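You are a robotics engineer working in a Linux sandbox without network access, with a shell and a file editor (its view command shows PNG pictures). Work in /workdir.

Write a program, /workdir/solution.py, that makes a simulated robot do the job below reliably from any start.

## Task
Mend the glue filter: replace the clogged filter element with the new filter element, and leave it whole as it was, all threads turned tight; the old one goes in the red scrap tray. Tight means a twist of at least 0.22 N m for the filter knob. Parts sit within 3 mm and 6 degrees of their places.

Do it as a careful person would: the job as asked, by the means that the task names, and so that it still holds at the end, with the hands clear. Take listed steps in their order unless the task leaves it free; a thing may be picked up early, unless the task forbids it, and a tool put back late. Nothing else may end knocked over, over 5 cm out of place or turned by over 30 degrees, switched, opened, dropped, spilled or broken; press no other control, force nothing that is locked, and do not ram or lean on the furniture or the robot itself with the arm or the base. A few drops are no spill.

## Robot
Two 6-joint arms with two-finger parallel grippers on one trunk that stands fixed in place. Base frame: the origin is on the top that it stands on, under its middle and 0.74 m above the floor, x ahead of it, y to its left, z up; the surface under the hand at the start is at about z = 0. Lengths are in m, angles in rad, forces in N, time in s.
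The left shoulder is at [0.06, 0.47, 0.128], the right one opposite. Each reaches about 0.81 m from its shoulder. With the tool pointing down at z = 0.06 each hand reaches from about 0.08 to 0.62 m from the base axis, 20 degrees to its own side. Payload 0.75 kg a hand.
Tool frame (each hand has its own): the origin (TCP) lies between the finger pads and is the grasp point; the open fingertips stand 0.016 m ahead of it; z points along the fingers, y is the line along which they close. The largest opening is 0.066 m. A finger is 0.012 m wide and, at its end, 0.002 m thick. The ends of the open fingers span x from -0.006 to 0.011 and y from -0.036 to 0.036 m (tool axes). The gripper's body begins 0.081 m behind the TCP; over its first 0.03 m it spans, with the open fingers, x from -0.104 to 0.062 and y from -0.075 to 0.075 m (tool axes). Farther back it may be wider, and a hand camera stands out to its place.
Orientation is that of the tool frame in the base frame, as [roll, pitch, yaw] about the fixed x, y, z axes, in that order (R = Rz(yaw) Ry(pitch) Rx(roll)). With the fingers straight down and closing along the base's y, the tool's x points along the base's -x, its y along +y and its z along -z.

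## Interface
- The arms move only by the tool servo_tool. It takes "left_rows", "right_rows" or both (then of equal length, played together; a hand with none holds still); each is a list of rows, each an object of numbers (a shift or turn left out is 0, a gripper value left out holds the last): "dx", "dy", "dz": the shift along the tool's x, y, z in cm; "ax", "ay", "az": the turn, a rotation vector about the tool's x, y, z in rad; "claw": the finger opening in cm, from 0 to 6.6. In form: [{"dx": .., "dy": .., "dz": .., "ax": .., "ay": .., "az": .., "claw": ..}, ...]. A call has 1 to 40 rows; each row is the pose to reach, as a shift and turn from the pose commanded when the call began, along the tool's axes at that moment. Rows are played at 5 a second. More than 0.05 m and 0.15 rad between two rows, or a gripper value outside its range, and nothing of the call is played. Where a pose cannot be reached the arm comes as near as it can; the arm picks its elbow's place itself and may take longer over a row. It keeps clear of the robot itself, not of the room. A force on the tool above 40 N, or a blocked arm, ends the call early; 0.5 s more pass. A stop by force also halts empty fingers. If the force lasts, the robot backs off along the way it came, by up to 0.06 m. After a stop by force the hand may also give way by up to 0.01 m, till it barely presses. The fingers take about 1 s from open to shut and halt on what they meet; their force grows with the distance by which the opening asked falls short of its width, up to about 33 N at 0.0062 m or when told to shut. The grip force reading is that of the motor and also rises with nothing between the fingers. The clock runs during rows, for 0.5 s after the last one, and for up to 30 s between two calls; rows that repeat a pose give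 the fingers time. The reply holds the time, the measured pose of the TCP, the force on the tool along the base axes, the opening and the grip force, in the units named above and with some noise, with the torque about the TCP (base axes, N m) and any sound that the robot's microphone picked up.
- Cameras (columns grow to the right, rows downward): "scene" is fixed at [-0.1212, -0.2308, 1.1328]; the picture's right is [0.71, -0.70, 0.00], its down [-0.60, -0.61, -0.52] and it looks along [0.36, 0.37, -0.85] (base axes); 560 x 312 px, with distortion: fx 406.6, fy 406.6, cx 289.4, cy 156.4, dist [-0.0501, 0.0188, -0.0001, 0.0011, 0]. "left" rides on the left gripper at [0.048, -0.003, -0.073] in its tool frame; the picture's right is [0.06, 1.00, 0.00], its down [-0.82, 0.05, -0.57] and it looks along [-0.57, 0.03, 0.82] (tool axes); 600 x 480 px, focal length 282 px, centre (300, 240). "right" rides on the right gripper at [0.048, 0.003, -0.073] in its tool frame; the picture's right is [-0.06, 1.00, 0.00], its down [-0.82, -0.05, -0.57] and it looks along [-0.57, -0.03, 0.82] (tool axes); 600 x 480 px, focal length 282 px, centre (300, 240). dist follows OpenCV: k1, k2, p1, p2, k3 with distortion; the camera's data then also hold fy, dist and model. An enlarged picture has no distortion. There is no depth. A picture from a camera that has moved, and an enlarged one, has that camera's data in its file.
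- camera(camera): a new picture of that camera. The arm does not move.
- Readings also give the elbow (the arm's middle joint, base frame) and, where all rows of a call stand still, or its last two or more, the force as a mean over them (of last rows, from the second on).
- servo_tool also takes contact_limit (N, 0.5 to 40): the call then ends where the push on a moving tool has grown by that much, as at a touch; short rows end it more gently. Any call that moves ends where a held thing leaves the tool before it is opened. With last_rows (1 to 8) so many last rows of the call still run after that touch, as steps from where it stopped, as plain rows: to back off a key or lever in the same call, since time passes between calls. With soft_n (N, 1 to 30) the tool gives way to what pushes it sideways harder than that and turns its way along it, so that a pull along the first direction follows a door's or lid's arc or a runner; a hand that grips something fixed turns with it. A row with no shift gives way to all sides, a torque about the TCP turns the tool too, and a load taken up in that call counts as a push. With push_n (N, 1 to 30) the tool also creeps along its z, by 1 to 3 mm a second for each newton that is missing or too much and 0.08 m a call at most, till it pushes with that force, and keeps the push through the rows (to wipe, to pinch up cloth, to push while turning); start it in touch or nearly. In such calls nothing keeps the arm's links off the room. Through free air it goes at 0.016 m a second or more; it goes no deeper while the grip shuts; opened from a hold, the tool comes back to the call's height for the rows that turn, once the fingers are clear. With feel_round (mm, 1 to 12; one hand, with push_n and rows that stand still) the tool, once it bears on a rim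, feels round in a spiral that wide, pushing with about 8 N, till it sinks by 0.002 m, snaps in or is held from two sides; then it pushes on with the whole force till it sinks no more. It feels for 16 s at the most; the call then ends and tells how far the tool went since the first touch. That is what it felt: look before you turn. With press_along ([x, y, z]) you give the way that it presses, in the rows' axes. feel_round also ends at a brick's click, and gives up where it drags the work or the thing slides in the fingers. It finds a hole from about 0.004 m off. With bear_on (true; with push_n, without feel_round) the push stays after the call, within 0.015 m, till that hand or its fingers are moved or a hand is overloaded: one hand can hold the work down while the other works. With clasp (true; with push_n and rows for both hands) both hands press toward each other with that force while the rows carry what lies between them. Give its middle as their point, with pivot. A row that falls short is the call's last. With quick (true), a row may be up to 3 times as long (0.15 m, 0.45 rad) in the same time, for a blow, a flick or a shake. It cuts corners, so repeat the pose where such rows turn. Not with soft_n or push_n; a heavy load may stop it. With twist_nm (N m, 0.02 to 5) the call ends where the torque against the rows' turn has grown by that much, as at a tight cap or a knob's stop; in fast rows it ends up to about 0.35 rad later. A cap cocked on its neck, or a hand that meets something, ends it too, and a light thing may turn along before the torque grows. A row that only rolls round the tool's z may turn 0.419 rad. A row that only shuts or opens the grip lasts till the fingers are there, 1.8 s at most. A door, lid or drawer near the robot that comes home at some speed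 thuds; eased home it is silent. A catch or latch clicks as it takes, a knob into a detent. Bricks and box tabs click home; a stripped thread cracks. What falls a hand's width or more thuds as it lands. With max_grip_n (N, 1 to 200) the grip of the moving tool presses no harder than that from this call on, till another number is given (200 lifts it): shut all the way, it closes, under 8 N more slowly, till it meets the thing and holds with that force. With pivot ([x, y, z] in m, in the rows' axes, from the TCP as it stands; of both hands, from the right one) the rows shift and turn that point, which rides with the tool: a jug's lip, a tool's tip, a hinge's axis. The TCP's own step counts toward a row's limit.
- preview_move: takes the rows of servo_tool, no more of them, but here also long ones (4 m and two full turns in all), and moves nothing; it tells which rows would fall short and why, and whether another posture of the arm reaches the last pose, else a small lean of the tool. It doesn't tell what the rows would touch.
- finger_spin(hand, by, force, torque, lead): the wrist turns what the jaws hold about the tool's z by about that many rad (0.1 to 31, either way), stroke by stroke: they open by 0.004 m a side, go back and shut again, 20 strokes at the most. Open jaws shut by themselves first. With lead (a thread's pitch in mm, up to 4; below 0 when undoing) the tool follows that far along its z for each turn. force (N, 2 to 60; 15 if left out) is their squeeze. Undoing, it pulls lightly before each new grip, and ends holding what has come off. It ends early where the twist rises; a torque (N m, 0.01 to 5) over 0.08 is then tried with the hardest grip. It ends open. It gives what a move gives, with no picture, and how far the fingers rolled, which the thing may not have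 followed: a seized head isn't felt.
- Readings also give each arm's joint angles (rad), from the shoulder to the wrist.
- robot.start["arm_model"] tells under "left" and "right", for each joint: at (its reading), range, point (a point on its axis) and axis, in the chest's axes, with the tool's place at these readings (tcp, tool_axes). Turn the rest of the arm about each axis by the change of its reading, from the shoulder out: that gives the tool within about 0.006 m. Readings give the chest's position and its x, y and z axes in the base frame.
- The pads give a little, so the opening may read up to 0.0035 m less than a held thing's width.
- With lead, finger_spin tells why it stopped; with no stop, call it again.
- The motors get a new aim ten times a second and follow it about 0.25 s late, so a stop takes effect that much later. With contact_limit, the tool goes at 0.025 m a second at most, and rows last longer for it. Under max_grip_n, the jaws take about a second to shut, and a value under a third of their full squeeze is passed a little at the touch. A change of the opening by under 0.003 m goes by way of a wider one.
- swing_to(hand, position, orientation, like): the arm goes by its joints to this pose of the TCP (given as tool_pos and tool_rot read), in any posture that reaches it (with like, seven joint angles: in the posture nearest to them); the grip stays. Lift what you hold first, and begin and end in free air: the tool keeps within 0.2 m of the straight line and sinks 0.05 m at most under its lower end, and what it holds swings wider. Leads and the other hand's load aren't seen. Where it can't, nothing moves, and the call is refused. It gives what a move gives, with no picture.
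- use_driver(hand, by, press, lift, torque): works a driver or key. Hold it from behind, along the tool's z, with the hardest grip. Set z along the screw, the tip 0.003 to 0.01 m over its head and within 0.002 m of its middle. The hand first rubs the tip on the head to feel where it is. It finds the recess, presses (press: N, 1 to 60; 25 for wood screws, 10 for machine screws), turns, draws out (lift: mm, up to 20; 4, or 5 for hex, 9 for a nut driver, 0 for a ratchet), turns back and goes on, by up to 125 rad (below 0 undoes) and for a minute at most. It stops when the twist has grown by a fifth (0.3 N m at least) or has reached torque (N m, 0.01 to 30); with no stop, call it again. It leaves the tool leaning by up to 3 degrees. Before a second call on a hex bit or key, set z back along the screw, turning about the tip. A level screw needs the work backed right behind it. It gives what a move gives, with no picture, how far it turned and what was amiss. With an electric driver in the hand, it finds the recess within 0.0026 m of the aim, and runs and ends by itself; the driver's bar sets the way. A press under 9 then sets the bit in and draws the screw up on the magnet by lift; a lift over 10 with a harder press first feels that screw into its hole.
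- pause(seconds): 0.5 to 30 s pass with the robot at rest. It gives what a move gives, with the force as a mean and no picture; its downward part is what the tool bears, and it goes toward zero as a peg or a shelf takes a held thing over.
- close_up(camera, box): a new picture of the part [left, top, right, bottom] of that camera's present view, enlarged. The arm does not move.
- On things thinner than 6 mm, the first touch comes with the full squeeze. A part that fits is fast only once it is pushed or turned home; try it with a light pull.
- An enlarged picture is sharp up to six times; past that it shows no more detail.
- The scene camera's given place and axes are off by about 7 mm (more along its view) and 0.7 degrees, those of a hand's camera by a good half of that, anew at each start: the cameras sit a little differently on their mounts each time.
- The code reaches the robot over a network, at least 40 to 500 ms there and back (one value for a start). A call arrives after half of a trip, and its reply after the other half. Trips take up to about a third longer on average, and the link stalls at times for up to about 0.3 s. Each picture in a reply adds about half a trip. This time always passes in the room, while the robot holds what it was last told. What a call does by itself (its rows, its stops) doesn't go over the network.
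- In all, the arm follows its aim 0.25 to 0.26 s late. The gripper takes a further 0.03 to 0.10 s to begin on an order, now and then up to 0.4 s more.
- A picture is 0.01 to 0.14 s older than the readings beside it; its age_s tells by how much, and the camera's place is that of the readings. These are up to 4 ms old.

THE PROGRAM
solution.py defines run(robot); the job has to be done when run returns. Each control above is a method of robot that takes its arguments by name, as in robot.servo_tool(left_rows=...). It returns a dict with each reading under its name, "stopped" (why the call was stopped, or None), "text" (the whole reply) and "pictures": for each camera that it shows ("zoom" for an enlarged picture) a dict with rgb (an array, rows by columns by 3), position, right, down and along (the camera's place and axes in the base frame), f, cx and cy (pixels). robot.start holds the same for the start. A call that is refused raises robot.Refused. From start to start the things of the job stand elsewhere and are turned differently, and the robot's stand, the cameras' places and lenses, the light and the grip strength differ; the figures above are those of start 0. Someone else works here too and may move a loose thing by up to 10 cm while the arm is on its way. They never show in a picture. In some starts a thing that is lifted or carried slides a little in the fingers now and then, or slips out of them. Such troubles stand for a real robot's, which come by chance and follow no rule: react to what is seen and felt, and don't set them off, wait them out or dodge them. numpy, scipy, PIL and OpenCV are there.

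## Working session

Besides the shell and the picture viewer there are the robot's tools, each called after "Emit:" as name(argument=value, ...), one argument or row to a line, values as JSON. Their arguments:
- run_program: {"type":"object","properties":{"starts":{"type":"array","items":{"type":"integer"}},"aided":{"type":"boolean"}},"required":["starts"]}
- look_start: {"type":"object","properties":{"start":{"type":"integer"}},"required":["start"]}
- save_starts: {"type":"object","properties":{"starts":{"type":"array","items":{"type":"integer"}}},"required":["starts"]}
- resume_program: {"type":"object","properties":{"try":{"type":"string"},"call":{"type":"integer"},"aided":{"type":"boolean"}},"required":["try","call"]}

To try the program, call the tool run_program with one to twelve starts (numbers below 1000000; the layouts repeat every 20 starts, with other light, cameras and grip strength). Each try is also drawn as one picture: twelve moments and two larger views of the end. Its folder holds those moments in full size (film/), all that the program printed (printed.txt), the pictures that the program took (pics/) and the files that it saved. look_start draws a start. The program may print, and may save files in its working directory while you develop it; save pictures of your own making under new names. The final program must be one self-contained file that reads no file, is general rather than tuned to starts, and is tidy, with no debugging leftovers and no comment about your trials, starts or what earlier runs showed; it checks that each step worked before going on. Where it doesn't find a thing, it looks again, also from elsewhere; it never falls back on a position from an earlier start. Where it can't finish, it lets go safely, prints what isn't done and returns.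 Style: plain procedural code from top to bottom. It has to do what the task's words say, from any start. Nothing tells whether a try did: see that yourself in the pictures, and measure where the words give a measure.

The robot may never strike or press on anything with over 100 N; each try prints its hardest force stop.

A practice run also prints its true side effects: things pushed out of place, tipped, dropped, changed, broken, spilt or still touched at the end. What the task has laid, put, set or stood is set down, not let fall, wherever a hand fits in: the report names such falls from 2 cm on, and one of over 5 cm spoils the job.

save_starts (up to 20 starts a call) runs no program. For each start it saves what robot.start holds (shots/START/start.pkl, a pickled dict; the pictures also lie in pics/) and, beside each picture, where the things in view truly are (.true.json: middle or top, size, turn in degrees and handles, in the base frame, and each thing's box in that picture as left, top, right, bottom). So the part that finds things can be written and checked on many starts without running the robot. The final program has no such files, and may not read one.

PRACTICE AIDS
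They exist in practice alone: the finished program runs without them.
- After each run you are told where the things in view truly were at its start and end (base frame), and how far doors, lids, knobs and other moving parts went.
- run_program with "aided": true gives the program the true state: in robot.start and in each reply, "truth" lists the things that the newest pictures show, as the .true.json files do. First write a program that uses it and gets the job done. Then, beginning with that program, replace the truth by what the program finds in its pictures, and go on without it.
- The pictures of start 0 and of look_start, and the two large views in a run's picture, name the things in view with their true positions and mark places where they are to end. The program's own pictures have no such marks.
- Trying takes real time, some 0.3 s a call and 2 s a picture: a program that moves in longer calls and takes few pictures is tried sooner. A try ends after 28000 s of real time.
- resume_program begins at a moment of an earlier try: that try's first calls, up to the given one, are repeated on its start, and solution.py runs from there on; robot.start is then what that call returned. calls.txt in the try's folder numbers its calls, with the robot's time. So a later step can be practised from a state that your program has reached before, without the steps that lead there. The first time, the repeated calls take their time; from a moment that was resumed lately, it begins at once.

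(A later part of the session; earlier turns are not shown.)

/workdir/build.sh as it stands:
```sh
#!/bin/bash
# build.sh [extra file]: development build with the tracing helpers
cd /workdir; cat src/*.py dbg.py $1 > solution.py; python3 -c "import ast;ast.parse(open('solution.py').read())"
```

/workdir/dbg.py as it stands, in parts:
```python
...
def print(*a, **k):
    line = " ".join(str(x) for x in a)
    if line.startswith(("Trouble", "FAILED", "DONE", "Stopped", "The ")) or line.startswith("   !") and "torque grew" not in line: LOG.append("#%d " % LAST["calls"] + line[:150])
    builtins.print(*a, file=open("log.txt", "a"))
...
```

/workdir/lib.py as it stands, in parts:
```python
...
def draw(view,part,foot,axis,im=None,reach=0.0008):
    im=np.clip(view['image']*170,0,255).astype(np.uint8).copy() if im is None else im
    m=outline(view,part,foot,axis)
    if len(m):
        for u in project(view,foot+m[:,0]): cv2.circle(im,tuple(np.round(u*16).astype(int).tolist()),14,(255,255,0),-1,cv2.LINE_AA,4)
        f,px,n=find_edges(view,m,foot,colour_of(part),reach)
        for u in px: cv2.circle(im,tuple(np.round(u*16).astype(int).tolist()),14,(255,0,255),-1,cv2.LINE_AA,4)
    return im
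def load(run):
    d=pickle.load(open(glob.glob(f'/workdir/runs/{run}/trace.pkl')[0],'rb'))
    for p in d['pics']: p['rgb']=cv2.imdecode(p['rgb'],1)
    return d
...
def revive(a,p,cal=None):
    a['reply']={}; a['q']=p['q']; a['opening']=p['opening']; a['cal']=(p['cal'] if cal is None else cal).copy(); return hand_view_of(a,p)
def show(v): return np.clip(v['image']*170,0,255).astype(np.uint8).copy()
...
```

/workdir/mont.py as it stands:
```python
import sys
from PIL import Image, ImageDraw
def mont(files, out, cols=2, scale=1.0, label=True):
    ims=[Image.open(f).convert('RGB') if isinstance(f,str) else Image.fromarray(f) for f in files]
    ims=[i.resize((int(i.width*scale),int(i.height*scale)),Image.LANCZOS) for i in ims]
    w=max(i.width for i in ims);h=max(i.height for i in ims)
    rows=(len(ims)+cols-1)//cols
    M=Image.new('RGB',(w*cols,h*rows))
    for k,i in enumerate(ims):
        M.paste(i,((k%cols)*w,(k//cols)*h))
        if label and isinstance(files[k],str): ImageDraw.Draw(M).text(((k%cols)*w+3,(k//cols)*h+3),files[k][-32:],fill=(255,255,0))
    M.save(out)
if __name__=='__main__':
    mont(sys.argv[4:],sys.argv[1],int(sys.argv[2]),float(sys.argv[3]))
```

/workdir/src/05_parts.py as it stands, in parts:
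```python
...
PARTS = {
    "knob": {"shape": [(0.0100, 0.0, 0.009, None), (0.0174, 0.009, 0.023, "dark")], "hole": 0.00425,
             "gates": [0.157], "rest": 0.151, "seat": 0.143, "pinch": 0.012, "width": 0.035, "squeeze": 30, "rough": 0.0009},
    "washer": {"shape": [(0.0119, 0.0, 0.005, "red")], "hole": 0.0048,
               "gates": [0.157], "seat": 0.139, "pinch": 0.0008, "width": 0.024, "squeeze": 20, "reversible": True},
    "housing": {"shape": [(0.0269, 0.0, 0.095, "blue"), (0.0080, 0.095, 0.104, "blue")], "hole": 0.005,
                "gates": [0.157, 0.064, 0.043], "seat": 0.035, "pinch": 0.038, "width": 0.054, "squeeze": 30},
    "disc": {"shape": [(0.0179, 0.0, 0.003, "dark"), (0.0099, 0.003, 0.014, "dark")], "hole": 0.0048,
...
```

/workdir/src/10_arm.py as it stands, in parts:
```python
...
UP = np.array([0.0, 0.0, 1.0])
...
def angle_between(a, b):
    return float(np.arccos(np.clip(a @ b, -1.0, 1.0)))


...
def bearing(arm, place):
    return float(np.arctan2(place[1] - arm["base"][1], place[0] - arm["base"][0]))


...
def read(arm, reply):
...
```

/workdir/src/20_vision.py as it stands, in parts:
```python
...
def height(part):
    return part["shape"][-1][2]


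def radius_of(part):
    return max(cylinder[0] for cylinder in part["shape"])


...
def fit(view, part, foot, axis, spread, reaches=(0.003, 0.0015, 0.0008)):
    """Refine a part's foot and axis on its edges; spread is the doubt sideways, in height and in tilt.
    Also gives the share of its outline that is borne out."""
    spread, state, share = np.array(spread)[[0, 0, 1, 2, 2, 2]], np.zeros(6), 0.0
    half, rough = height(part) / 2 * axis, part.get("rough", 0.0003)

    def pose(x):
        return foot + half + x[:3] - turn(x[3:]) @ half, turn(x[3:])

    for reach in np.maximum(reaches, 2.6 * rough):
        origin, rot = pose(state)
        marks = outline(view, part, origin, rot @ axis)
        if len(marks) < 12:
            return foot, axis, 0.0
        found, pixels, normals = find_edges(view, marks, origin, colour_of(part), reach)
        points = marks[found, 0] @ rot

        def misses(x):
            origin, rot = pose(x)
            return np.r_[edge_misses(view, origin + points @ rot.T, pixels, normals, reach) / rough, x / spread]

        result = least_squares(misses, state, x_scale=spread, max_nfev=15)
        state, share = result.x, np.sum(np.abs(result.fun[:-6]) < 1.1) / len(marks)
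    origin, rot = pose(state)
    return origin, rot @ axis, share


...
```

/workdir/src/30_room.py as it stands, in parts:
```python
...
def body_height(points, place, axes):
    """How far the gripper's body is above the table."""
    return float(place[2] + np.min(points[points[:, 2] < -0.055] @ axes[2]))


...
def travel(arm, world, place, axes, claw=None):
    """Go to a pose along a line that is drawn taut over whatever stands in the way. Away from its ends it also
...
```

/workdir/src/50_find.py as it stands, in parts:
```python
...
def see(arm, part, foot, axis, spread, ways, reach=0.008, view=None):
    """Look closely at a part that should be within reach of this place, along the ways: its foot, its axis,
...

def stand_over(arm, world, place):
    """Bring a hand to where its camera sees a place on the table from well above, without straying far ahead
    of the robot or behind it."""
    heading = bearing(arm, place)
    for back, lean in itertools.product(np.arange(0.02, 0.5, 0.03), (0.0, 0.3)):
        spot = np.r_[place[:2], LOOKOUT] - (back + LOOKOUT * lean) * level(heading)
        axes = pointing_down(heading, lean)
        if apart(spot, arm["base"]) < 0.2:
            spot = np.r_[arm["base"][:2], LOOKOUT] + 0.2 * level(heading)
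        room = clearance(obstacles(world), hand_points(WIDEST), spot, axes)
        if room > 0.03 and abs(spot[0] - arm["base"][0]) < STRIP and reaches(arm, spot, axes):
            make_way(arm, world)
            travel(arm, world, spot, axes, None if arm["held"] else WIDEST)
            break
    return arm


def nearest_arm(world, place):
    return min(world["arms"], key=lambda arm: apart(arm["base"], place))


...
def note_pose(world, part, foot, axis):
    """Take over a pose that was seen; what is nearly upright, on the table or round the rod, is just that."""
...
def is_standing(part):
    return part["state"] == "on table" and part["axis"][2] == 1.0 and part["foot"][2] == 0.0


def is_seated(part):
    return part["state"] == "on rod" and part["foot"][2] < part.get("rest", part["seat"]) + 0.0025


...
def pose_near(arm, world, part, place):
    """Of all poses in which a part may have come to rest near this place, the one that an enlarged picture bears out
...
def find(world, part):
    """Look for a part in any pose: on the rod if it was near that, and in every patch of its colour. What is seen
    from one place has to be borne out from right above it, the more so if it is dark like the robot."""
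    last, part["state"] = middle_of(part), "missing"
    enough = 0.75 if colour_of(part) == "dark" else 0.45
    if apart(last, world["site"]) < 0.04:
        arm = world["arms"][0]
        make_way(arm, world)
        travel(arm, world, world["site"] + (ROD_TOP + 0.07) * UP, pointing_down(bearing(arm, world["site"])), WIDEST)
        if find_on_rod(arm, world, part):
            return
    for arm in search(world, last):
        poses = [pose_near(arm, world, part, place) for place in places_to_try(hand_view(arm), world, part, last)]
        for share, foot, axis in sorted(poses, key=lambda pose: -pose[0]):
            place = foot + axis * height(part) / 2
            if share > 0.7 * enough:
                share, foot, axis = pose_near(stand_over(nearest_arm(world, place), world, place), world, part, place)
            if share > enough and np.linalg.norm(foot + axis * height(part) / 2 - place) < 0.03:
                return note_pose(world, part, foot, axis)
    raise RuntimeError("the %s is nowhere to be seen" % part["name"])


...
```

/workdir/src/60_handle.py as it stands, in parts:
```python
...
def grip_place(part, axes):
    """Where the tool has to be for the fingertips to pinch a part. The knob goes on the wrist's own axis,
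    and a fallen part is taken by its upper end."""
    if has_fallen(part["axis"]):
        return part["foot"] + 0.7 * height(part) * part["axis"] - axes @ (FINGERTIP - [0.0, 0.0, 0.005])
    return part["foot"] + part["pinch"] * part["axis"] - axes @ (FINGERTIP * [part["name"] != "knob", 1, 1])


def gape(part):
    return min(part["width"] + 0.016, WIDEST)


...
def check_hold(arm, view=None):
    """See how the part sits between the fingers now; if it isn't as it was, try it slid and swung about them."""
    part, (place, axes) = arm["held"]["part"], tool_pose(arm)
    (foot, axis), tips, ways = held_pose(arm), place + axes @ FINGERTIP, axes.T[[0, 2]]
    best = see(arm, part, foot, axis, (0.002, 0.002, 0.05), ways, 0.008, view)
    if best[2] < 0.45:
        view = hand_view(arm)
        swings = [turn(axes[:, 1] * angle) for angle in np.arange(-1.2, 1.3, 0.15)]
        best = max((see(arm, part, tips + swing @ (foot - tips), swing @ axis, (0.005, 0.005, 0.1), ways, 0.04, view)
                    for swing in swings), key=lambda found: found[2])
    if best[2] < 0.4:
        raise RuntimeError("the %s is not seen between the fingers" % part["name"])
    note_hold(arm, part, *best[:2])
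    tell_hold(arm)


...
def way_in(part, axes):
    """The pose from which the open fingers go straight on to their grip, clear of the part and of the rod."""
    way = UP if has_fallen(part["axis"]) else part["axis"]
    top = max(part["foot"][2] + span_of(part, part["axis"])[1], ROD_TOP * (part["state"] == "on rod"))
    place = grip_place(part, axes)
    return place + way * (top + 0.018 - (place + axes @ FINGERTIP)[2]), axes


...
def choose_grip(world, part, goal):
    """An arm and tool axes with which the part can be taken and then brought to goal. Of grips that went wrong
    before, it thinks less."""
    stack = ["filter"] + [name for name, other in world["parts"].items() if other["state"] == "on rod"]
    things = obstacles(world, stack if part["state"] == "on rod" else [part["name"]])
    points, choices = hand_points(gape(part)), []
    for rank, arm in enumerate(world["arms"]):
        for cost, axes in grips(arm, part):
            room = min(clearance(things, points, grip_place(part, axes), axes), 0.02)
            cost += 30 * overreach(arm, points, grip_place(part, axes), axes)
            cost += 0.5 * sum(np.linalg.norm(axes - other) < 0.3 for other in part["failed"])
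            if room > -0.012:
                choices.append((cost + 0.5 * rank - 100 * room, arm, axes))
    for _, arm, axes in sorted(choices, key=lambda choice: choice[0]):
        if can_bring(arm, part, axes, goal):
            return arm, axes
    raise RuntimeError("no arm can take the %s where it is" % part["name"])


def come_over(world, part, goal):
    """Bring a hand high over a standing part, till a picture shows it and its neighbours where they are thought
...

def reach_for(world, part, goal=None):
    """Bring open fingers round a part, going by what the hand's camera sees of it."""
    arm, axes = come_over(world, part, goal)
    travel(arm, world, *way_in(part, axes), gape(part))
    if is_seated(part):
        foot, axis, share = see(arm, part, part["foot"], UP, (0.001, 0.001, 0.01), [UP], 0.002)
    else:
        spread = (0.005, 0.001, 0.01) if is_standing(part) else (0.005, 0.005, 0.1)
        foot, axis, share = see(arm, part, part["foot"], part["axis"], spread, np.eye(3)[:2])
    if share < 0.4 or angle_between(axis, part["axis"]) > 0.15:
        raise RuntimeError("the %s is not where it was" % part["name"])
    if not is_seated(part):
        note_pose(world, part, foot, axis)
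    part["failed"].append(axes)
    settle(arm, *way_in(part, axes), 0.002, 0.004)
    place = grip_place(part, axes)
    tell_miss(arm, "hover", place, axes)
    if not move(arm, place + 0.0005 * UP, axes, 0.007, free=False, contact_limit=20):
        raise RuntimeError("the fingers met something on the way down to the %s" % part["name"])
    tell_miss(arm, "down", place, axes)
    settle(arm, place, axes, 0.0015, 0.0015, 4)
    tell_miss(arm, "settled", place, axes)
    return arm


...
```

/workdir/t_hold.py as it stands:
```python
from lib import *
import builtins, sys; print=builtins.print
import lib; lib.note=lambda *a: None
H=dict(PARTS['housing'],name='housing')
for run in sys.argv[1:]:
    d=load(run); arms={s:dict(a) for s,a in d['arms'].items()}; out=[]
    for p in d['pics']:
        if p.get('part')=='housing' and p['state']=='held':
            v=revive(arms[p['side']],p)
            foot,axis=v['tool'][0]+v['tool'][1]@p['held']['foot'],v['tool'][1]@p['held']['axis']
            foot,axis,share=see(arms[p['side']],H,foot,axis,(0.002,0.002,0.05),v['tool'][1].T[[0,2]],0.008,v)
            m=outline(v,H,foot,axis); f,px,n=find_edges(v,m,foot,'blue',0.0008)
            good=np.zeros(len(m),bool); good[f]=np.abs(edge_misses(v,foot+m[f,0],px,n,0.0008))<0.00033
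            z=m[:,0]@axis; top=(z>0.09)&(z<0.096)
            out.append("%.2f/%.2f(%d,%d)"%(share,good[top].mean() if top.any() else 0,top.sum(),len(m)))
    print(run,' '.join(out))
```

```bash
cd /workdir; for r in 034_start21 034_start39; do echo == $r; grep -E "see #.*housing|Trouble|test drops|==" runs/$r/log.txt | grep -v "held" | cut -c1-200; done
```

```text
== 034_start21
== ready: call 51
== taking off the knob: call 115
== taking off the washer: call 128
  see #130 housing on rod foot [140.1  17.5  34.9] moved [-0.1 -0.7 -0.1] tilt [0.2 0.5] share 0.52 TRUE [0.148, 0.02, 0.087] foot [0.035, 0.139] tilt 0
The test drops it from [0.25  0.088 0.118]
Trouble: the housing has left the fingers
  see #142 housing missing foot [249.6  88.6  -1. ] moved [ -3.9   7.9 -53. ] tilt [ 0.1 -0.3] share 0.51 TRUE [0.257, 0.09, 0.052] foot [0.0, 0.104] tilt 0
  see #144 housing missing foot [268.7  73.5   6.5] moved [ 19.  -14.8 -44.4] tilt [-12.6   9.6] share 0.88 TRUE [0.257, 0.09, 0.052] foot [0.0, 0.104] tilt 0
  see #146 housing on table foot [248.8  89.8   1.9] moved [-19.9  16.3  -4.7] tilt [-0.3  0.1] share 0.62 TRUE [0.257, 0.09, 0.052] foot [0.0, 0.104] tilt 0
Trouble: the housing is not where it was
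  see #150 housing missing foot [252.7  81.5  -3.2] moved [ -0.1  -0.3 -55.2] tilt [-1.6  3.9] share 0.64 TRUE [0.257, 0.09, 0.052] foot [0.0, 0.104] tilt 0
  see #152 housing missing foot [249.7  88.3  -0.8] moved [ -1.5   3.3 -49.5] tilt [ 0.  -0.1] share 0.51 TRUE [0.257, 0.09, 0.052] foot [0.0, 0.104] tilt 0
== taking off the housing: call 152
== taking off the disc: call 165
== taking off the gasket: call 178
== putting the old element in the tray: call 191
== putting on the new element: call 215
== putting on the gasket: call 234
== putting on the disc: call 253
  see #257 housing on table foot [249.   89.1   0.1] moved [-0.1  1.8  0.1] tilt [ 0.1 -0.1] share 0.79 TRUE [0.257, 0.09, 0.052] foot [0.0, 0.104] tilt 0
The test drops it from [0.16  0.032 0.17 ]
Trouble: the housing has left the fingers
  see #269 housing missing foot [134.9  21.2  44.8] moved [ -5.4   3.  -51.2] tilt [ 3.9 -2.9] share 0.26 TRUE [0.15, 0.027, 0.115] foot [0.055, 0.175] tilt 17
  see #272 housing missing foot [150.   21.2  63.8] moved [ 5.  13.3 11.8] tilt [-3.6  9.6] share 0.93 TRUE [0.15, 0.027, 0.115] foot [0.055, 0.175] tilt 17
  see #273 housing missing foot [ 441.  -173.1   37.3] moved [ 58.7  59.1 -14.7] tilt [-22.5 -52.6] share 0.14 TRUE [0.15, 0.027, 0.115] foot [0.055, 0.175] tilt 17
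  see #275 housing missing foot [160.7  15.6  83.4] moved [ 14.  -14.2 -31.5] tilt [-11.  16.] share 0.92 TRUE [0.15, 0.027, 0.115] foot [0.055, 0.175] tilt 17
  see #277 housing on table foot [148.9  18.   74.8] moved [-11.8   2.3  -8.6] tilt [-2.3 16.3] share 0.20 TRUE [0.15, 0.027, 0.115] foot [0.055, 0.175] tilt 17
Trouble: the housing is not where it was
  see #280 housing missing foot [135.6  19.7  42.4] moved [ -4.7   1.6 -53.6] tilt [ 3.9 -2.1] share 0.26 TRUE [0.15, 0.027, 0.115] foot [0.055, 0.175] tilt 17
  see #283 housing missing foot [152.1  22.   63.1] moved [ 2.7 13.6 11.1] tilt [-4.8  9. ] share 0.93 TRUE [0.15, 0.027, 0.115] foot [0.055, 0.175] tilt 17
  see #284 housing missing foot [ 440.2 -171.    37.1] moved [ 57.9  60.6 -14.9] tilt [-25.6 -51. ] share 0.11 TRUE [0.15, 0.027, 0.115] foot [0.055, 0.175] tilt 17
  see #286 housing missing foot [153.6  21.   63.7] moved [  5.8  -9.1 -50.6] tilt [-5.8  9.5] share 0.92 TRUE [0.15, 0.027, 0.115] foot [0.055, 0.175] tilt 17
  see #288 housing on rod foot [153.4  19.6  59.8] moved [-0.2 -1.4 -3.9] tilt [-5.4  9.6] share 0.08 TRUE [0.15, 0.027, 0.115] foot [0.055, 0.175] tilt 17
Trouble: the housing is not where it was
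  see #291 housing missing foot [135.4  21.   46.5] moved [ -4.9   2.8 -49.5] tilt [ 3.7 -3.2] share 0.24 TRUE [0.15, 0.027, 0.115] foot [0.055, 0.175] tilt 17
  see #294 housing missing foot [152.8  21.7  63.8] moved [ 3.3 13.6 11.8] tilt [-5.3  9.3] share 0.92 TRUE [0.15, 0.027, 0.115] foot [0.055, 0.175] tilt 17
  see #295 housing missing foot [ 428.5 -170.5   33.7] moved [ 46.1  61.6 -18.3] tilt [-11.2 -55.9] share 0.20 TRUE [0.15, 0.027, 0.115] foot [0.055, 0.175] tilt 17
  see #297 housing missing foot [153.6  21.2  63.3] moved [  5.6  -8.9 -51.6] tilt [-5.8  9.6] share 0.92 TRUE [0.15, 0.027, 0.115] foot [0.055, 0.175] tilt 17
  see #299 housing on rod foot [148.7  18.7  64.4] moved [-4.8 -2.5  1.1] tilt [-2.7 11.2] share 0.45 TRUE [0.15, 0.027, 0.115] foot [0.055, 0.175] tilt 17
  see #324 housing on rod foot [139.6  18.   35.2] moved [ -0.6  -0.2 -60.8] tilt [0.3 0. ] share 0.56 TRUE [0.148, 0.02, 0.087] foot [0.035, 0.139] tilt 0
== putting on the housing: call 324
== putting on the washer: call 341
== putting on the knob: call 362
== tightening the knob: call 430
== a last look into the tray: call 434
== 034_start39
== ready: call 50
== taking off the knob: call 124
== taking off the washer: call 139
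  see #141 housing on rod foot [147.5  18.4  35.1] moved [-0.4 -0.8  0.1] tilt [0.3 0.6] share 0.62 TRUE [0.148, 0.02, 0.087] foot [0.035, 0.139] tilt 0
The test drops it from [0.24  0.098 0.124]
Trouble: the housing has left the fingers
  see #152 housing missing foot [240.6  98.2  -0.4] moved [ -3.9   8.  -52.4] tilt [ 0.1 -0.3] share 0.66 TRUE [0.241, 0.099, 0.052] foot [0.0, 0.104] tilt 0
  see #153 housing missing foot [245.1  90.1  -3.3] moved [-42.4  77.9 -55.3] tilt [-2.3  4.4] share 0.68 TRUE [0.241, 0.099, 0.052] foot [0.0, 0.104] tilt 0
  see #154 housing missing foot [427.  -50.1  52. ] moved [0. 0. 0.] tilt [0. 0.] share 0.00 TRUE [0.241, 0.099, 0.052] foot [0.0, 0.104] tilt 0
  see #156 housing missing foot [241.   98.2  -0.7] moved [ -2.    4.1 -49.2] tilt [ 0.1 -0.3] share 0.64 TRUE [0.241, 0.099, 0.052] foot [0.0, 0.104] tilt 0
== taking off the housing: call 156
== taking off the disc: call 169
== taking off the gasket: call 182
== putting the old element in the tray: call 196
== putting on the new element: call 223
== putting on the gasket: call 244
== putting on the disc: call 267
  see #271 housing on table foot [241.2  98.   -0. ] moved [-0.9 -0.2 -0. ] tilt [0.1 0. ] share 0.57 TRUE [0.241, 0.099, 0.052] foot [0.0, 0.104] tilt 0
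The test drops it from [0.163 0.032 0.172]
Trouble: the housing has left the fingers
  see #283 housing missing foot [147.8  18.3  34.3] moved [ -0.1  -0.9 -61.7] tilt [-0.6  2.1] share 0.22 TRUE [0.152, 0.026, 0.115] foot [0.056, 0.174] tilt 16
  see #286 housing missing foot [167.7  18.7  60.6] moved [ 4.  13.4  8.6] tilt [-5.4  9.1] share 0.87 TRUE [0.152, 0.026, 0.115] foot [0.056, 0.174] tilt 16
  see #287 housing missing foot [158.   35.1 156.9] moved [-272.2  -43.1  104.9] tilt [  6.3 -10. ] share 0.47 TRUE [0.152, 0.026, 0.115] foot [0.056, 0.174] tilt 16
  see #289 housing missing foot [168.5  20.2  60.9] moved [  5.7  -6.7 -50.9] tilt [-5.8  8.3] share 0.87 TRUE [0.152, 0.026, 0.115] foot [0.056, 0.174] tilt 16
  see #291 housing on table foot [147.6  14.9  65. ] moved [-20.9  -5.3   4.2] tilt [ 7.3 12.4] share 0.81 TRUE [0.152, 0.026, 0.115] foot [0.056, 0.174] tilt 16
Trouble: the housing is not where it was
  see #294 housing missing foot [148.7  18.   34.6] moved [  0.7  -1.2 -61.4] tilt [-1.3  2.1] share 0.21 TRUE [0.152, 0.026, 0.115] foot [0.056, 0.174] tilt 16
  see #297 housing missing foot [168.1  19.2  60.8] moved [ 3.9 13.   8.8] tilt [-5.6  8.7] share 0.87 TRUE [0.152, 0.026, 0.115] foot [0.056, 0.174] tilt 16
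  see #298 housing missing foot [158.   35.4 157.1] moved [-272.4  -42.9  105.1] tilt [ 6.8 -9.7] share 0.44 TRUE [0.152, 0.026, 0.115] foot [0.056, 0.174] tilt 16
  see #300 housing missing foot [168.6  19.8  61. ] moved [  5.7  -7.3 -50.9] tilt [-6.   8.4] share 0.87 TRUE [0.152, 0.026, 0.115] foot [0.056, 0.174] tilt 16
  see #302 housing on table foot [145.7  14.8  65.5] moved [-23.   -5.    4.5] tilt [ 8.6 12.6] share 1.00 TRUE [0.152, 0.026, 0.115] foot [0.056, 0.174] tilt 16
Trouble: the housing is not where it was
  see #305 housing missing foot [147.3  17.   39.6] moved [ -0.6  -2.2 -56.4] tilt [-0.3  2.3] share 0.22 TRUE [0.152, 0.026, 0.115] foot [0.056, 0.174] tilt 16
  see #308 housing missing foot [169.   20.2  61.1] moved [ 5.4 12.6  9.1] tilt [-6.2  8.4] share 0.87 TRUE [0.152, 0.026, 0.115] foot [0.056, 0.174] tilt 16
  see #309 housing missing foot [158.   35.3 156.1] moved [-272.2  -43.3  104.1] tilt [ 10.3 -16.4] share 0.44 TRUE [0.152, 0.026, 0.115] foot [0.056, 0.174] tilt 16
  see #311 housing missing foot [168.2  19.5  60.6] moved [  4.8  -8.3 -51.7] tilt [-5.7  8.6] share 0.88 TRUE [0.152, 0.026, 0.115] foot [0.056, 0.174] tilt 16
  see #313 housing on table foot [147.8  14.6  65.3] moved [-20.3  -4.9   4.7] tilt [ 7.2 12.6] share 0.81 TRUE [0.152, 0.026, 0.115] foot [0.056, 0.174] tilt 16
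Trouble: the housing is not where it was
  see #316 housing missing foot [148.5  17.9  35.6] moved [  0.6  -1.3 -60.4] tilt [-1.2  2.5] share 0.24 TRUE [0.152, 0.026, 0.115] foot [0.056, 0.174] tilt 16
  see #319 housing missing foot [169.7  19.9  60.6] moved [ 4.9 12.7  8.6] tilt [-6.8  8.3] share 0.87 TRUE [0.152, 0.026, 0.115] foot [0.056, 0.174] tilt 16
  see #320 housing missing foot [157.6  35.5 157.7] moved [-272.2  -42.8  105.7] tilt [ 7.  -8.9] share 0.47 TRUE [0.152, 0.026, 0.115] foot [0.056, 0.174] tilt 16
  see #322 housing missing foot [145.6  13.9  65.2] moved [-18.  -13.5 -46.6] tilt [ 8.3 12.8] share 0.88 TRUE [0.152, 0.026, 0.115] foot [0.056, 0.174] tilt 16
  see #324 housing on rod foot [144.5  14.6  65.5] moved [-1.1  0.7  0.4] tilt [ 9.3 12.5] share 0.72 TRUE [0.152, 0.026, 0.115] foot [0.056, 0.174] tilt 16
  see #349 housing on rod foot [148.5  19.6  35.2] moved [  0.6   0.4 -60.8] tilt [ 0. -0.] share 0.73 TRUE [0.148, 0.02, 0.087] foot [0.035, 0.139] tilt 0
== putting on the housing: call 349
== putting on the washer: call 367
== putting on the knob: call 384
== tightening the knob: call 450
== a last look into the tray: call 453
```

```bash
cd /workdir; cat > t_pic2.py <<'EOF'
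from lib import *
import builtins, sys; print=builtins.print
ims=[]
for spec in sys.argv[1:]:
    run,calls=spec.split(':'); d=load(run); arms={s:dict(a) for s,a in d['arms'].items()}
    for p in d['pics']:
        if str(p.get('call')) in calls.split(','):
            v=revive(arms[p['side']],p); im=show(v)
            if 'found' in p and p['found'][2]>0: im=draw(v,dict(PARTS[p['part']],name=p['part']),*p['found'][:2])
            cv2.putText(im,"%s #%s"%(run,p.get('call','')),(5,20),0,0.7,(255,255,0),2); ims.append(im)
mont(ims,'v/a.png',3,0.8); print(len(ims))
EOF
python3 t_pic2.py 034_start39:289,291,322 034_start21:144,275,286
```

```text
6
```

View /workdir/v/a.png

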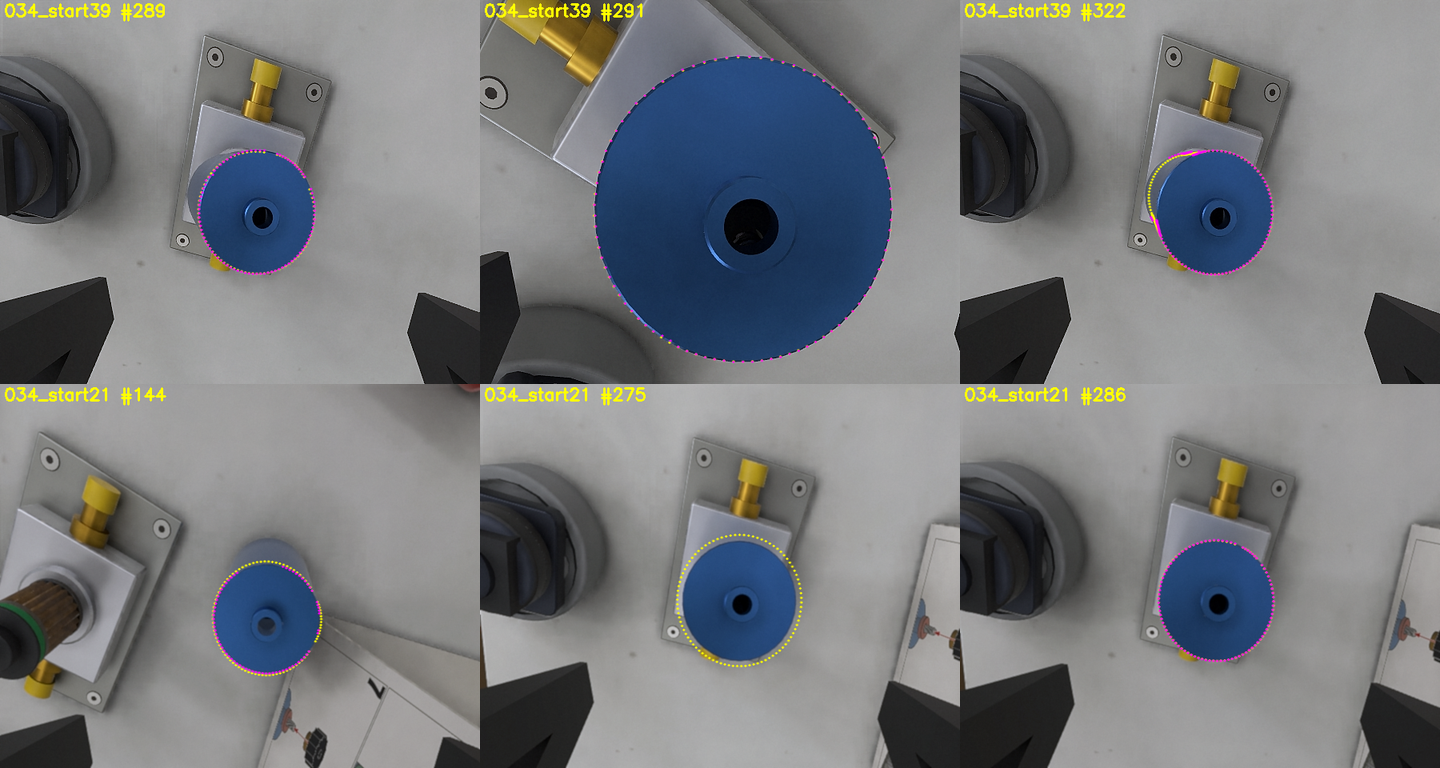

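```bash
cd /workdir; python3 - <<'EOF'
import re
def sub(f,a,b):
    s=open(f).read(); assert s.count(a)==1,(f,a,s.count(a)); open(f,'w').write(s.replace(a,b))
sub('src/05_parts.py','''"seat": 0.035, "pinch": 0.038, "width": 0.054, "squeeze": 30},''','''"seat": 0.035, "pinch": 0.038, "width": 0.054, "squeeze": 30, "glossy": True},''')
sub('src/20_vision.py','''    Also gives the share of its outline that is borne out."""''','''    Also gives the share of its outline that is borne out. A glossy flank may mirror the table, so there the top
    rim alone counts for much."""''')
sub('src/20_vision.py','''    spread, state, share = np.array(spread)[[0, 0, 1, 2, 2, 2]], np.zeros(6), 0.0
''','''    spread, state = np.array(spread)[[0, 0, 1, 2, 2, 2]], np.zeros(6)
''')
sub('src/20_vision.py','''        state, share = result.x, np.sum(np.abs(result.fun[:-6]) < 1.1) / len(marks)
    origin, rot = pose(state)
    return origin, rot @ axis, share
''','''        state = result.x
    found[found] = np.abs(result.fun[:-6]) < 1.1
    rim = part.get("glossy", False) & (np.abs(marks[:, 0] @ rot @ axis - part["shape"][0][2]) < 0.0008)
    origin, rot = pose(state)
    return origin, rot @ axis, max(found.mean(), 0.7 * found[rim].sum() / max(rim.sum(), 45))
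''')
sub('src/60_handle.py','''        best = max((see(arm, part, tips + swing @ (foot - tips), swing @ axis, (0.005, 0.005, 0.1), ways, 0.04, view)
                    for swing in swings), key=lambda found: found[2])
    if best[2] < 0.4:
''','''        for swing in swings:
            found = see(arm, part, tips + swing @ (foot - tips), swing @ axis, (0.005, 0.005, 0.1), ways, 0.04, view)
            pinched = np.linalg.norm(np.cross(tips - found[0], found[1])) < 0.7 * radius_of(part)
            if pinched and found[2] > max(best[2], 0.5):
                best = found
    if best[2] < 0.3:
''')
sub('src/60_handle.py','''    arm, axes = come_over(world, part, goal)
    travel(arm, world, *way_in(part, axes), gape(part))
    if is_seated(part):
        foot, axis, share = see(arm, part, part["foot"], UP, (0.001, 0.001, 0.01), [UP], 0.002)
    else:
        spread = (0.005, 0.001, 0.01) if is_standing(part) else (0.005, 0.005, 0.1)
        foot, axis, share = see(arm, part, part["foot"], part["axis"], spread, np.eye(3)[:2])
    if share < 0.4 or angle_between(axis, part["axis"]) > 0.15:
        raise RuntimeError("the %s is not where it was" % part["name"])
    if not is_seated(part):
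        note_pose(world, part, foot, axis)
    part["failed"].append(axes)
''','''    arm, axes = hover(world, part, goal)
    part["failed"].append(axes)
''')
sub('src/60_handle.py','''def reach_for(world, part, goal=None):
''','''def hover(world, part, goal):
    """Bring open fingers just above a part and see from there how it lies; gives the arm and the tool axes."""
    for _ in range(3):
        arm, axes = come_over(world, part, goal)
        travel(arm, world, *way_in(part, axes), gape(part))
        if is_seated(part):
            foot, axis, share = see(arm, part, part["foot"], UP, (0.001, 0.001, 0.01), [UP], 0.002)
        else:
            spread = (0.005, 0.001, 0.01) if is_standing(part) else (0.005, 0.005, 0.1)
            foot, axis, share = see(arm, part, part["foot"], part["axis"], spread, np.eye(3)[:2])
        if share < 0.4:
            break
        turned = angle_between(axis, part["axis"]) > 0.12
        if not is_seated(part):
            note_pose(world, part, foot, axis)
        if not turned:
            return arm, axes
    raise RuntimeError("the %s is not where it was" % part["name"])


def reach_for(world, part, goal=None):
''')
sub('src/60_handle.py','''            if room > -0.012:
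''','''            if room > -0.03 and body_height(points, grip_place(part, axes), axes) > 0.0:
''')
sub('src/50_find.py','''def stand_over(arm, world, place):
    """Bring a hand to where its camera sees a place on the table from well above, without straying far ahead
    of the robot or behind it."""
    heading = bearing(arm, place)
    for back, lean in itertools.product(np.arange(0.02, 0.5, 0.03), (0.0, 0.3)):
''','''def stand_over(arm, world, place, short=0.02):
    """Bring a hand to where its camera sees a place on the table from well above and at least so far short of it,
    without straying far ahead of the robot or behind it."""
    heading = bearing(arm, place)
    for back, lean in itertools.product(np.arange(short, 0.5, 0.03), (0.0, 0.3)):
''')
sub('src/50_find.py','''    from one place has to be borne out from right above it, the more so if it is dark like the robot."""''','''    from one place has to be borne out from another, the more so if it is dark like the robot."""''')
sub('src/50_find.py','''                share, foot, axis = pose_near(stand_over(nearest_arm(world, place), world, place), world, part, place)
''','''                aslant = stand_over(nearest_arm(world, place), world, place, 0.06 + height(part))
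                share, foot, axis = pose_near(aslant, world, part, place)
''')
EOF
sed -i 's/^H=dict/H=dict/' t_hold.py; python3 t_hold.py 034_start45 033_start34 032_start31; rm -f log.txt
for r in runs/0[12]* runs/03[0-2]*; do [ -f $r/log.txt ] && grep -H -B4 "left the fingers" $r/log.txt | cut -c1-230; done | tail -60
```

```text
034_start45 0.67/0.96(54,152) 0.63/0.93(54,152) 0.60/0.79(58,90) 0.62/0.91(54,156) 0.65/0.89(54,156) 0.66/0.94(54,156) 0.66/0.93(54,156) 0.61/0.91(54,156) 0.59/0.86(56,154)
033_start34 0.56/0.79(58,152) 0.80/0.84(58,152) 0.61/0.88(56,150) 0.59/0.85(53,149) 0.80/0.84(51,149) 0.79/0.84(51,149) 0.65/0.82(51,149) 0.57/0.84(49,149)
032_start31 0.65/0.89(54,154) 0.77/0.94(54,154) 0.61/0.91(54,152) 0.69/0.87(54,152) 0.68/0.91(54,152) 0.68/0.89(54,152) 0.64/0.81(54,152)
```

```bash
cd /workdir; for r in runs/0*; do [ -f $r/log.txt ] && ! grep -q "test drops" $r/log.txt && grep -H -B3 -A1 -E "left the|slipped|no longer|lost" $r/log.txt | cut -c1-230; done | tail -60; ./build.sh
```

```text
runs/026_start10/log.txt-grip left t 312.5 p [149.8  18.2 120.8] tilt [-0.18 -0.2 ] w 52.6 g 27.6 F [-0.4, -1.4, 1.1] M [0.13, -0.02, 0.02] 
runs/026_start10/log.txt-  see #129 housing held foot [148.4  20.7  35. ] moved [ 0.1  0.3 -0. ] tilt [ 0.2 -0.1] share 0.63 TRUE [0.149, 0.02, 0.087] foot [0.035, 0.139] tilt 0
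runs/026_start10/log.txt-  hold [ 3.  -0.6 85.9] [-0.3 -0.1]
runs/026_start10/log.txt:   ! left 316.3 stopped in row 13 (left hand): the held thing left the tool; the commanded pose is now the measured one []
runs/026_start10/log.txt-Trying again: the housing did not come up with the fingers
runs/026_start15/log.txt-  see #128 housing held foot [136.4  14.4  35.1] moved [0.6 0.4 0.1] tilt [0.1 0. ] share 0.71 TRUE [0.149, 0.02, 0.087] foot [0.035, 0.139] tilt 0
runs/026_start15/log.txt-  hold [ 3.5  0.4 83.8] [0.2 0.2]
runs/026_start15/log.txt-lifted left t 336.4 p [136.1  10.6 246.3] tilt [-0.01  0.59] w 52.8 g 27.8 F [-1.0, 3.4, -4.8] M [-0.09, -0.07, 0.0] 
runs/026_start15/log.txt:   ! left 339.2 stopped in row 8 (left hand): the held thing left the tool; the commanded pose is now the measured one []
runs/026_start15/log.txt:Trying again: the left arm was stopped on its way: stopped in row 8 (left hand): the held thing left the tool; the commanded pose is now the measured one
runs/026_start15/log.txt-  stock new element 0.58 [ 271. -328.   -0.] 7.4
runs/026_start5/log.txt-grip left t 354.8 p [ 97.7  23.4 118.5] tilt [0.05 0.18] w 53.1 g 33.1 F [-0.4, -3.4, 1.6] M [0.21, 0.15, -0.01] 
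runs/026_start5/log.txt-  see #154 housing held foot [98.2 26.1 35. ] moved [-0.   0.1 -0. ] tilt [ 0.1 -0. ] share 0.76 TRUE [0.102, 0.03, 0.087] foot [0.035, 0.139] tilt 0
runs/026_start5/log.txt-  hold [ 2.4  0.6 83.6] [0.2 0.1]
runs/026_start5/log.txt:   ! left 359.7 stopped in row 15 (left hand): the held thing left the tool; the commanded pose is now the measured one []
runs/026_start5/log.txt-Trying again: the housing did not come up with the fingers
runs/028_start5/log.txt-z 0.060 left t 361.7 p [ 98.1  22.8 176.3] tilt [-0.02  0.47] w 53.1 g 32.7 F [0.2, -4.4, -0.9] M [0.0, 0.08, -0.03] 
runs/028_start5/log.txt-  see #158 housing held foot [98.7 25.8 92.4] moved [ 0.2  0.  -0.1] tilt [-0.  -0.3] share 0.86 TRUE [0.102, 0.029, 0.144] foot [0.092, 0.196] tilt 0
runs/028_start5/log.txt-  hold [ 2.3  0.9 84. ] [ 0.2 -0.1]
runs/028_start5/log.txt:   ! left 364.8 stopped in row 6 (left hand): the held thing left the tool; the commanded pose is now the measured one []
runs/028_start5/log.txt-z 0.070 left t 366.1 p [ 97.   23.6 190.2] tilt [-0.07 -0.06] w 0.0 g 25.8 F [0.4, -1.6, 1.6] M [0.12, 0.06, 0.0] 
runs/030_start10/log.txt-  see #128 housing held foot [148.6  20.7  35.4] moved [0.2 0.2 0.4] tilt [ 0.1 -0. ] share 0.73 TRUE [0.148, 0.02, 0.087] foot [0.035, 0.139] tilt 0
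runs/030_start10/log.txt-  hold [ 2.7 -0.1 54.5] [-0.  -0.2]
runs/030_start10/log.txt-lifted left t 316.8 p [150.8  18.4 219.3] tilt [-0.47  0.16] w 52.6 g 27.5 F [0.7, -3.0, -0.5] M [0.07, 0.0, -0.02] 
runs/030_start10/log.txt:   ! left 318.9 stopped in row 6 (left hand): the held thing left the tool; the commanded pose is now the measured one []
runs/030_start10/log.txt:Trying again: the left arm was stopped on its way: stopped in row 6 (left hand): the held thing left the tool; the commanded pose is now the measured one
runs/030_start10/log.txt-  stock knob 0.83 [108. 202.  -0.] 0.8
runs/032_start32/log.txt-  see #251 housing held foot [256.6 140.    0.4] moved [-0.2  0.6  0.4] tilt [-0.1 -0.1] share 0.59 TRUE [0.248, 0.14, 0.052] foot [0.0, 0.104] tilt 0
runs/032_start32/log.txt-  hold [ 3.  -0.1 53.6] [ 0.2 -0. ]
runs/032_start32/log.txt-lifted left t 548.6 p [258.5 137.4  66.8] tilt [-0.05  0.44] w 52.6 g 33.2 F [0.6, -1.4, -2.4] M [0.01, 0.0, 0.03] 
runs/032_start32/log.txt:   ! left 552.0 stopped in row 14 (left hand): the held thing left the tool; the commanded pose is now the measured one []
runs/032_start32/log.txt:Trouble: the left arm did not get through (stopped in row 14 (left hand): the held thing left the tool; the commanded pose is now the measured one)
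runs/032_start32/log.txt-    guess [227. 104.   6.] [0. 0. 1.] 0.24 5.8
```

Emit:
run_program(
  starts=[45,101,102,103,104,105,106,107,108,109,110,111],
  aided=true,
)

```text
start 45: the program ran to its end; ended at 1021 s after 450 calls; force stops 0; side effects: none; picture: runs/035_start45/film.png
truly, at the start (base frame, m): new filter element middle [0.218, 0.114, 0.03], turned 170.0 degrees; filter housing middle [0.102, 0.03, 0.087], turned 90.0 degrees; filter knob middle [0.102, 0.03, 0.155], turned 90.0 degrees; red scrap tray top [0.002, -0.25, 0.004], turned 90.0 degrees; red scrap tray middle [0.002, -0.25, 0.018], turned 90.0 degrees
truly, at the end (base frame, m): filter housing middle [0.102, 0.03, 0.087], turned 20.0 degrees; fibre washer middle [0.102, 0.031, 0.141], turned 80.0 degrees; filter knob middle [0.102, 0.03, 0.155], turned -89.0 degrees; clogged filter element middle [0.0, -0.239, 0.034], turned 111.0 degrees; red scrap tray top [0.002, -0.25, 0.004], turned 90.0 degrees; red scrap tray middle [0.002, -0.25, 0.018], turned 90.0 degrees
#448 The filter has its new element and is tight; the old one is in the tray.

start 101: the program ran to its end; ended at 1079 s after 413 calls; force stops 0; side effects: none; picture: runs/035_start101/film.png
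truly, at the start (base frame, m): new filter element middle [0.107, -0.147, 0.03], turned -156.0 degrees; filter housing middle [0.148, 0.02, 0.087], turned -90.0 degrees; filter knob middle [0.148, 0.02, 0.155], turned -90.0 degrees; red scrap tray top [0.248, 0.3, 0.004], turned -90.0 degrees; red scrap tray middle [0.248, 0.3, 0.018], turned -90.0 degrees
truly, at the end (base frame, m): filter housing middle [0.148, 0.019, 0.087], turned -91.0 degrees; fibre washer middle [0.148, 0.02, 0.141], turned -95.0 degrees; filter knob middle [0.148, 0.02, 0.155], turned 122.0 degrees; clogged filter element middle [0.251, 0.296, 0.034], turned -57.0 degrees; red scrap tray top [0.248, 0.3, 0.004], turned -90.0 degrees; red scrap tray middle [0.248, 0.3, 0.018], turned -90.0 degrees; leaflet middle [0.433, -0.09, 0.133], turned -75.0 degrees
#181    ! left 550.9 stopped in row 9 (left hand): the force on the tool changed by as much as was asked; the commanded pose now lies on the row's line, as
#412 The filter has its new element and is tight; the old one is in the tray.

start 102: the simulator could not run this start; take another

start 103: the simulator could not run this start; take another

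start 104: the program ran to its end; ended at 1035 s after 418 calls; force stops 0; side effects: none; picture: runs/035_start104/film.png
truly, at the start (base frame, m): new filter element middle [0.252, 0.031, 0.03], turned -153.0 degrees; filter housing middle [0.148, 0.02, 0.087], turned -90.0 degrees; filter knob middle [0.148, 0.02, 0.155], turned -90.0 degrees; red scrap tray top [0.248, 0.3, 0.004], turned -90.0 degrees; red scrap tray middle [0.248, 0.3, 0.018], turned -90.0 degrees; leaflet middle [0.412, -0.014, 0.133], turned -89.0 degrees
truly, at the end (base frame, m): filter housing middle [0.147, 0.02, 0.087], turned -90.0 degrees; fibre washer middle [0.148, 0.02, 0.141], turned -77.0 degrees; filter knob middle [0.148, 0.02, 0.155], turned 128.0 degrees; clogged filter element middle [0.246, 0.285, 0.034], turned -54.0 degrees; red scrap tray top [0.248, 0.3, 0.004], turned -90.0 degrees; red scrap tray middle [0.248, 0.3, 0.018], turned -90.0 degrees
#417 The filter has its new element and is tight; the old one is in the tray.

start 105: the simulator could not run this start; take another

start 106: the program ran to its end; ended at 1175 s after 415 calls; force stops 0; side effects: none; picture: runs/035_start106/film.png
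truly, at the start (base frame, m): new filter element middle [0.198, -0.09, 0.03], turned -125.0 degrees; filter housing middle [0.148, 0.07, 0.087], turned -90.0 degrees; filter knob middle [0.148, 0.07, 0.155], turned -90.0 degrees; red scrap tray top [0.248, 0.35, 0.004], turned -90.0 degrees; red scrap tray middle [0.248, 0.35, 0.018], turned -90.0 degrees
truly, at the end (base frame, m): filter housing middle [0.147, 0.07, 0.087], turned -44.0 degrees; filter knob middle [0.148, 0.07, 0.155], turned 160.0 degrees; clogged filter element middle [0.256, 0.35, 0.034], turned -46.0 degrees; red scrap tray top [0.248, 0.355, 0.004], turned -92.0 degrees; red scrap tray middle [0.248, 0.355, 0.018], turned -92.0 degrees
#134    ! left 393.8 stopped in row 2 (left hand): the force on the tool changed by as much as was asked; the commanded pose now lies on the row's line, as
#135 Trouble: something is under the housing
#136    ! left 399.4 stopped in row 13 (left hand): the held thing left the tool; the commanded pose is now the measured one []
#137 Trouble: the housing has left the fingers
#157    ! left 510.6 stopped in row 7 (left hand): the force on the tool changed by as much as was asked; the commanded pose now lies on the row's line, as
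#414 The filter has its new element and is tight; the old one is in the tray.

start 107: the program ran to its end; ended at 1026 s after 411 calls; force stops 0; side effects: none; picture: runs/035_start107/film.png
truly, at the start (base frame, m): new filter element middle [0.11, -0.205, 0.03], turned -155.0 degrees; filter housing middle [0.148, 0.02, 0.087], turned -90.0 degrees; fibre washer middle [0.148, 0.02, 0.141], turned -90.0 degrees; filter knob middle [0.148, 0.02, 0.155], turned -90.0 degrees; red scrap tray top [0.248, 0.3, 0.004], turned -90.0 degrees; red scrap tray middle [0.248, 0.3, 0.018], turned -90.0 degrees; leaflet middle [0.458, 0.056, 0.133], turned -99.0 degrees
truly, at the end (base frame, m): filter housing middle [0.149, 0.02, 0.087], turned -88.0 degrees; fibre washer middle [0.148, 0.02, 0.141], turned -94.0 degrees; filter knob middle [0.148, 0.02, 0.155], turned 138.0 degrees; clogged filter element middle [0.246, 0.298, 0.034], turned -53.0 degrees; red scrap tray top [0.248, 0.3, 0.004], turned -90.0 degrees; red scrap tray middle [0.248, 0.3, 0.018], turned -90.0 degrees
#410 The filter has its new element and is tight; the old one is in the tray.

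start 108: the program ran to its end; ended at 954 s after 409 calls; force stops 0; side effects: none; picture: runs/035_start108/film.png
truly, at the start (base frame, m): new filter element middle [0.239, -0.012, 0.03], turned -77.0 degrees; filter housing middle [0.148, 0.02, 0.087], turned -90.0 degrees; filter knob middle [0.148, 0.02, 0.155], turned -90.0 degrees; red scrap tray top [0.248, 0.3, 0.004], turned -90.0 degrees; red scrap tray middle [0.248, 0.3, 0.018], turned -90.0 degrees; leaflet middle [0.477, 0.133, 0.133], turned -98.0 degrees
truly, at the end (base frame, m): filter housing middle [0.148, 0.021, 0.087], turned -90.0 degrees; filter knob middle [0.148, 0.02, 0.155], turned 118.0 degrees; clogged filter element middle [0.246, 0.299, 0.034], turned -53.0 degrees; red scrap tray top [0.248, 0.3, 0.004], turned -90.0 degrees; red scrap tray middle [0.248, 0.3, 0.018], turned -90.0 degrees; leaflet middle [0.477, 0.133, 0.133], turned -98.0 degrees
#139    ! left 348.2 stopped in row 8 (left hand): the force on the tool changed by as much as was asked; the commanded pose now lies on the row's line, as
#408 The filter has its new element and is tight; the old one is in the tray.

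start 109: the program ran to its end; ended at 1198 s after 494 calls; force stops 0; side effects: none; picture: runs/035_start109/film.png
truly, at the start (base frame, m): new filter element middle [0.238, 0.086, 0.03], turned 150.0 degrees; filter housing middle [0.102, 0.03, 0.087], turned 90.0 degrees; filter knob middle [0.102, 0.03, 0.155], turned 90.0 degrees; red scrap tray top [0.002, -0.25, 0.004], turned 90.0 degrees; red scrap tray middle [0.002, -0.25, 0.018], turned 90.0 degrees
truly, at the end (base frame, m): filter housing middle [0.102, 0.03, 0.087], turned 18.0 degrees; fibre washer middle [0.102, 0.03, 0.141], turned 89.0 degrees; filter knob middle [0.102, 0.03, 0.155], turned -90.0 degrees; clogged filter element middle [-0.002, -0.234, 0.034], turned 114.0 degrees; red scrap tray top [0.002, -0.25, 0.004], turned 90.0 degrees
#234 Trouble: the new element is not where it was
#493 The filter has its new element and is tight; the old one is in the tray.

start 110: the simulator could not run this start; take another

start 111: the simulator could not run this start; take another
```

```bash
cd /workdir; ls runs | grep 035; for s in 102 103 105 110 111; do ls runs/035_start$s 2>&1 | head; done; grep -n -B12 -A30 "something is under" runs/035_start106/log.txt | grep -v -E "guess|ends" | cut -c1-220
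```

```text
035_start101
035_start102
035_start103
035_start104
035_start105
035_start106
035_start107
035_start108
035_start109
035_start110
035_start111
035_start45
log.txt
pics
printed.txt
solution.py
state_50.pkl
log.txt
pics
printed.txt
solution.py
state_108.pkl
state_44.pkl
log.txt
pics
printed.txt
solution.py
state_151.pkl
state_164.pkl
state_46.pkl
log.txt
pics
printed.txt
solution.py
state_50.pkl
log.txt
pics
printed.txt
solution.py
state_118.pkl
state_50.pkl
56-   hover left t 358.4 miss [  0.5  -1.2 101.5] deg [-0.1 -0.2  0.2] F [1.2, -2.1, 0.6]
57-   down left t 366.2 miss [ 1.  -0.   0.2] deg [ 0.   0.  -0.2] F [0.0, -1.1, 0.4]
58-   settled left t 366.2 miss [ 1.  -0.   0.2] deg [ 0.   0.  -0.2] F [0.0, -1.1, 0.4]
59-grip left t 368.8 p [148.9  69.7  89.1] tilt [0.05 0.05] w 52.5 g 33.1 F [0.7, -0.9, -0.7] M [0.04, 0.07, 0.05] 
60-  see #129 housing held foot [148.1  73.2  35.4] moved [0.6 0.6 0.4] tilt [-0.2 -0. ] share 0.75 TRUE [0.148, 0.07, 0.087] foot [0.035, 0.139] tilt 0
61-  hold [ 3.5 -0.1 53.7] [ 0.  -0.1]
62-lifted left t 376.3 p [148.6  70.2 219.1] tilt [0.08 0.24] w 52.5 g 33.3 F [-0.8, 2.2, -4.1] M [-0.16, -0.05, 0.03] 
63-  see #132 housing held foot [256.7 154.  116.2] moved [ 0.2 -0.3  0.1] tilt [ 0.2 -0.2] share 0.87 TRUE [0.258, 0.15, 0.168] foot [0.116, 0.219] tilt 0
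64-  hold [ 3.1 -0.1 53.7] [ 0. -0.]
65-  bare 1188 1581 0
66-   ! left 393.8 stopped in row 2 (left hand): the force on the tool changed by as much as was asked; the commanded pose now lies on the row's line, as far along as the tool got []
67-   set down left t 395.3 miss [-1.1  0.9 19.3] deg [-0.2 -0.4 -0. ] F [-1.8, 1.4, -3.1]
68:Trouble: something is under the housing
69-   ! left 399.4 stopped in row 13 (left hand): the held thing left the tool; the commanded pose is now the measured one []
70-Trouble: the housing has left the fingers
97-  see #141 housing missing foot [212.8 263.7  33.9] moved [ 37.3  30.3 -18.1] tilt [-49.  -29.5] share 0.54 TRUE [0.17, 0.234, 0.027] foot [-0.011, 0.064] tilt 90
```

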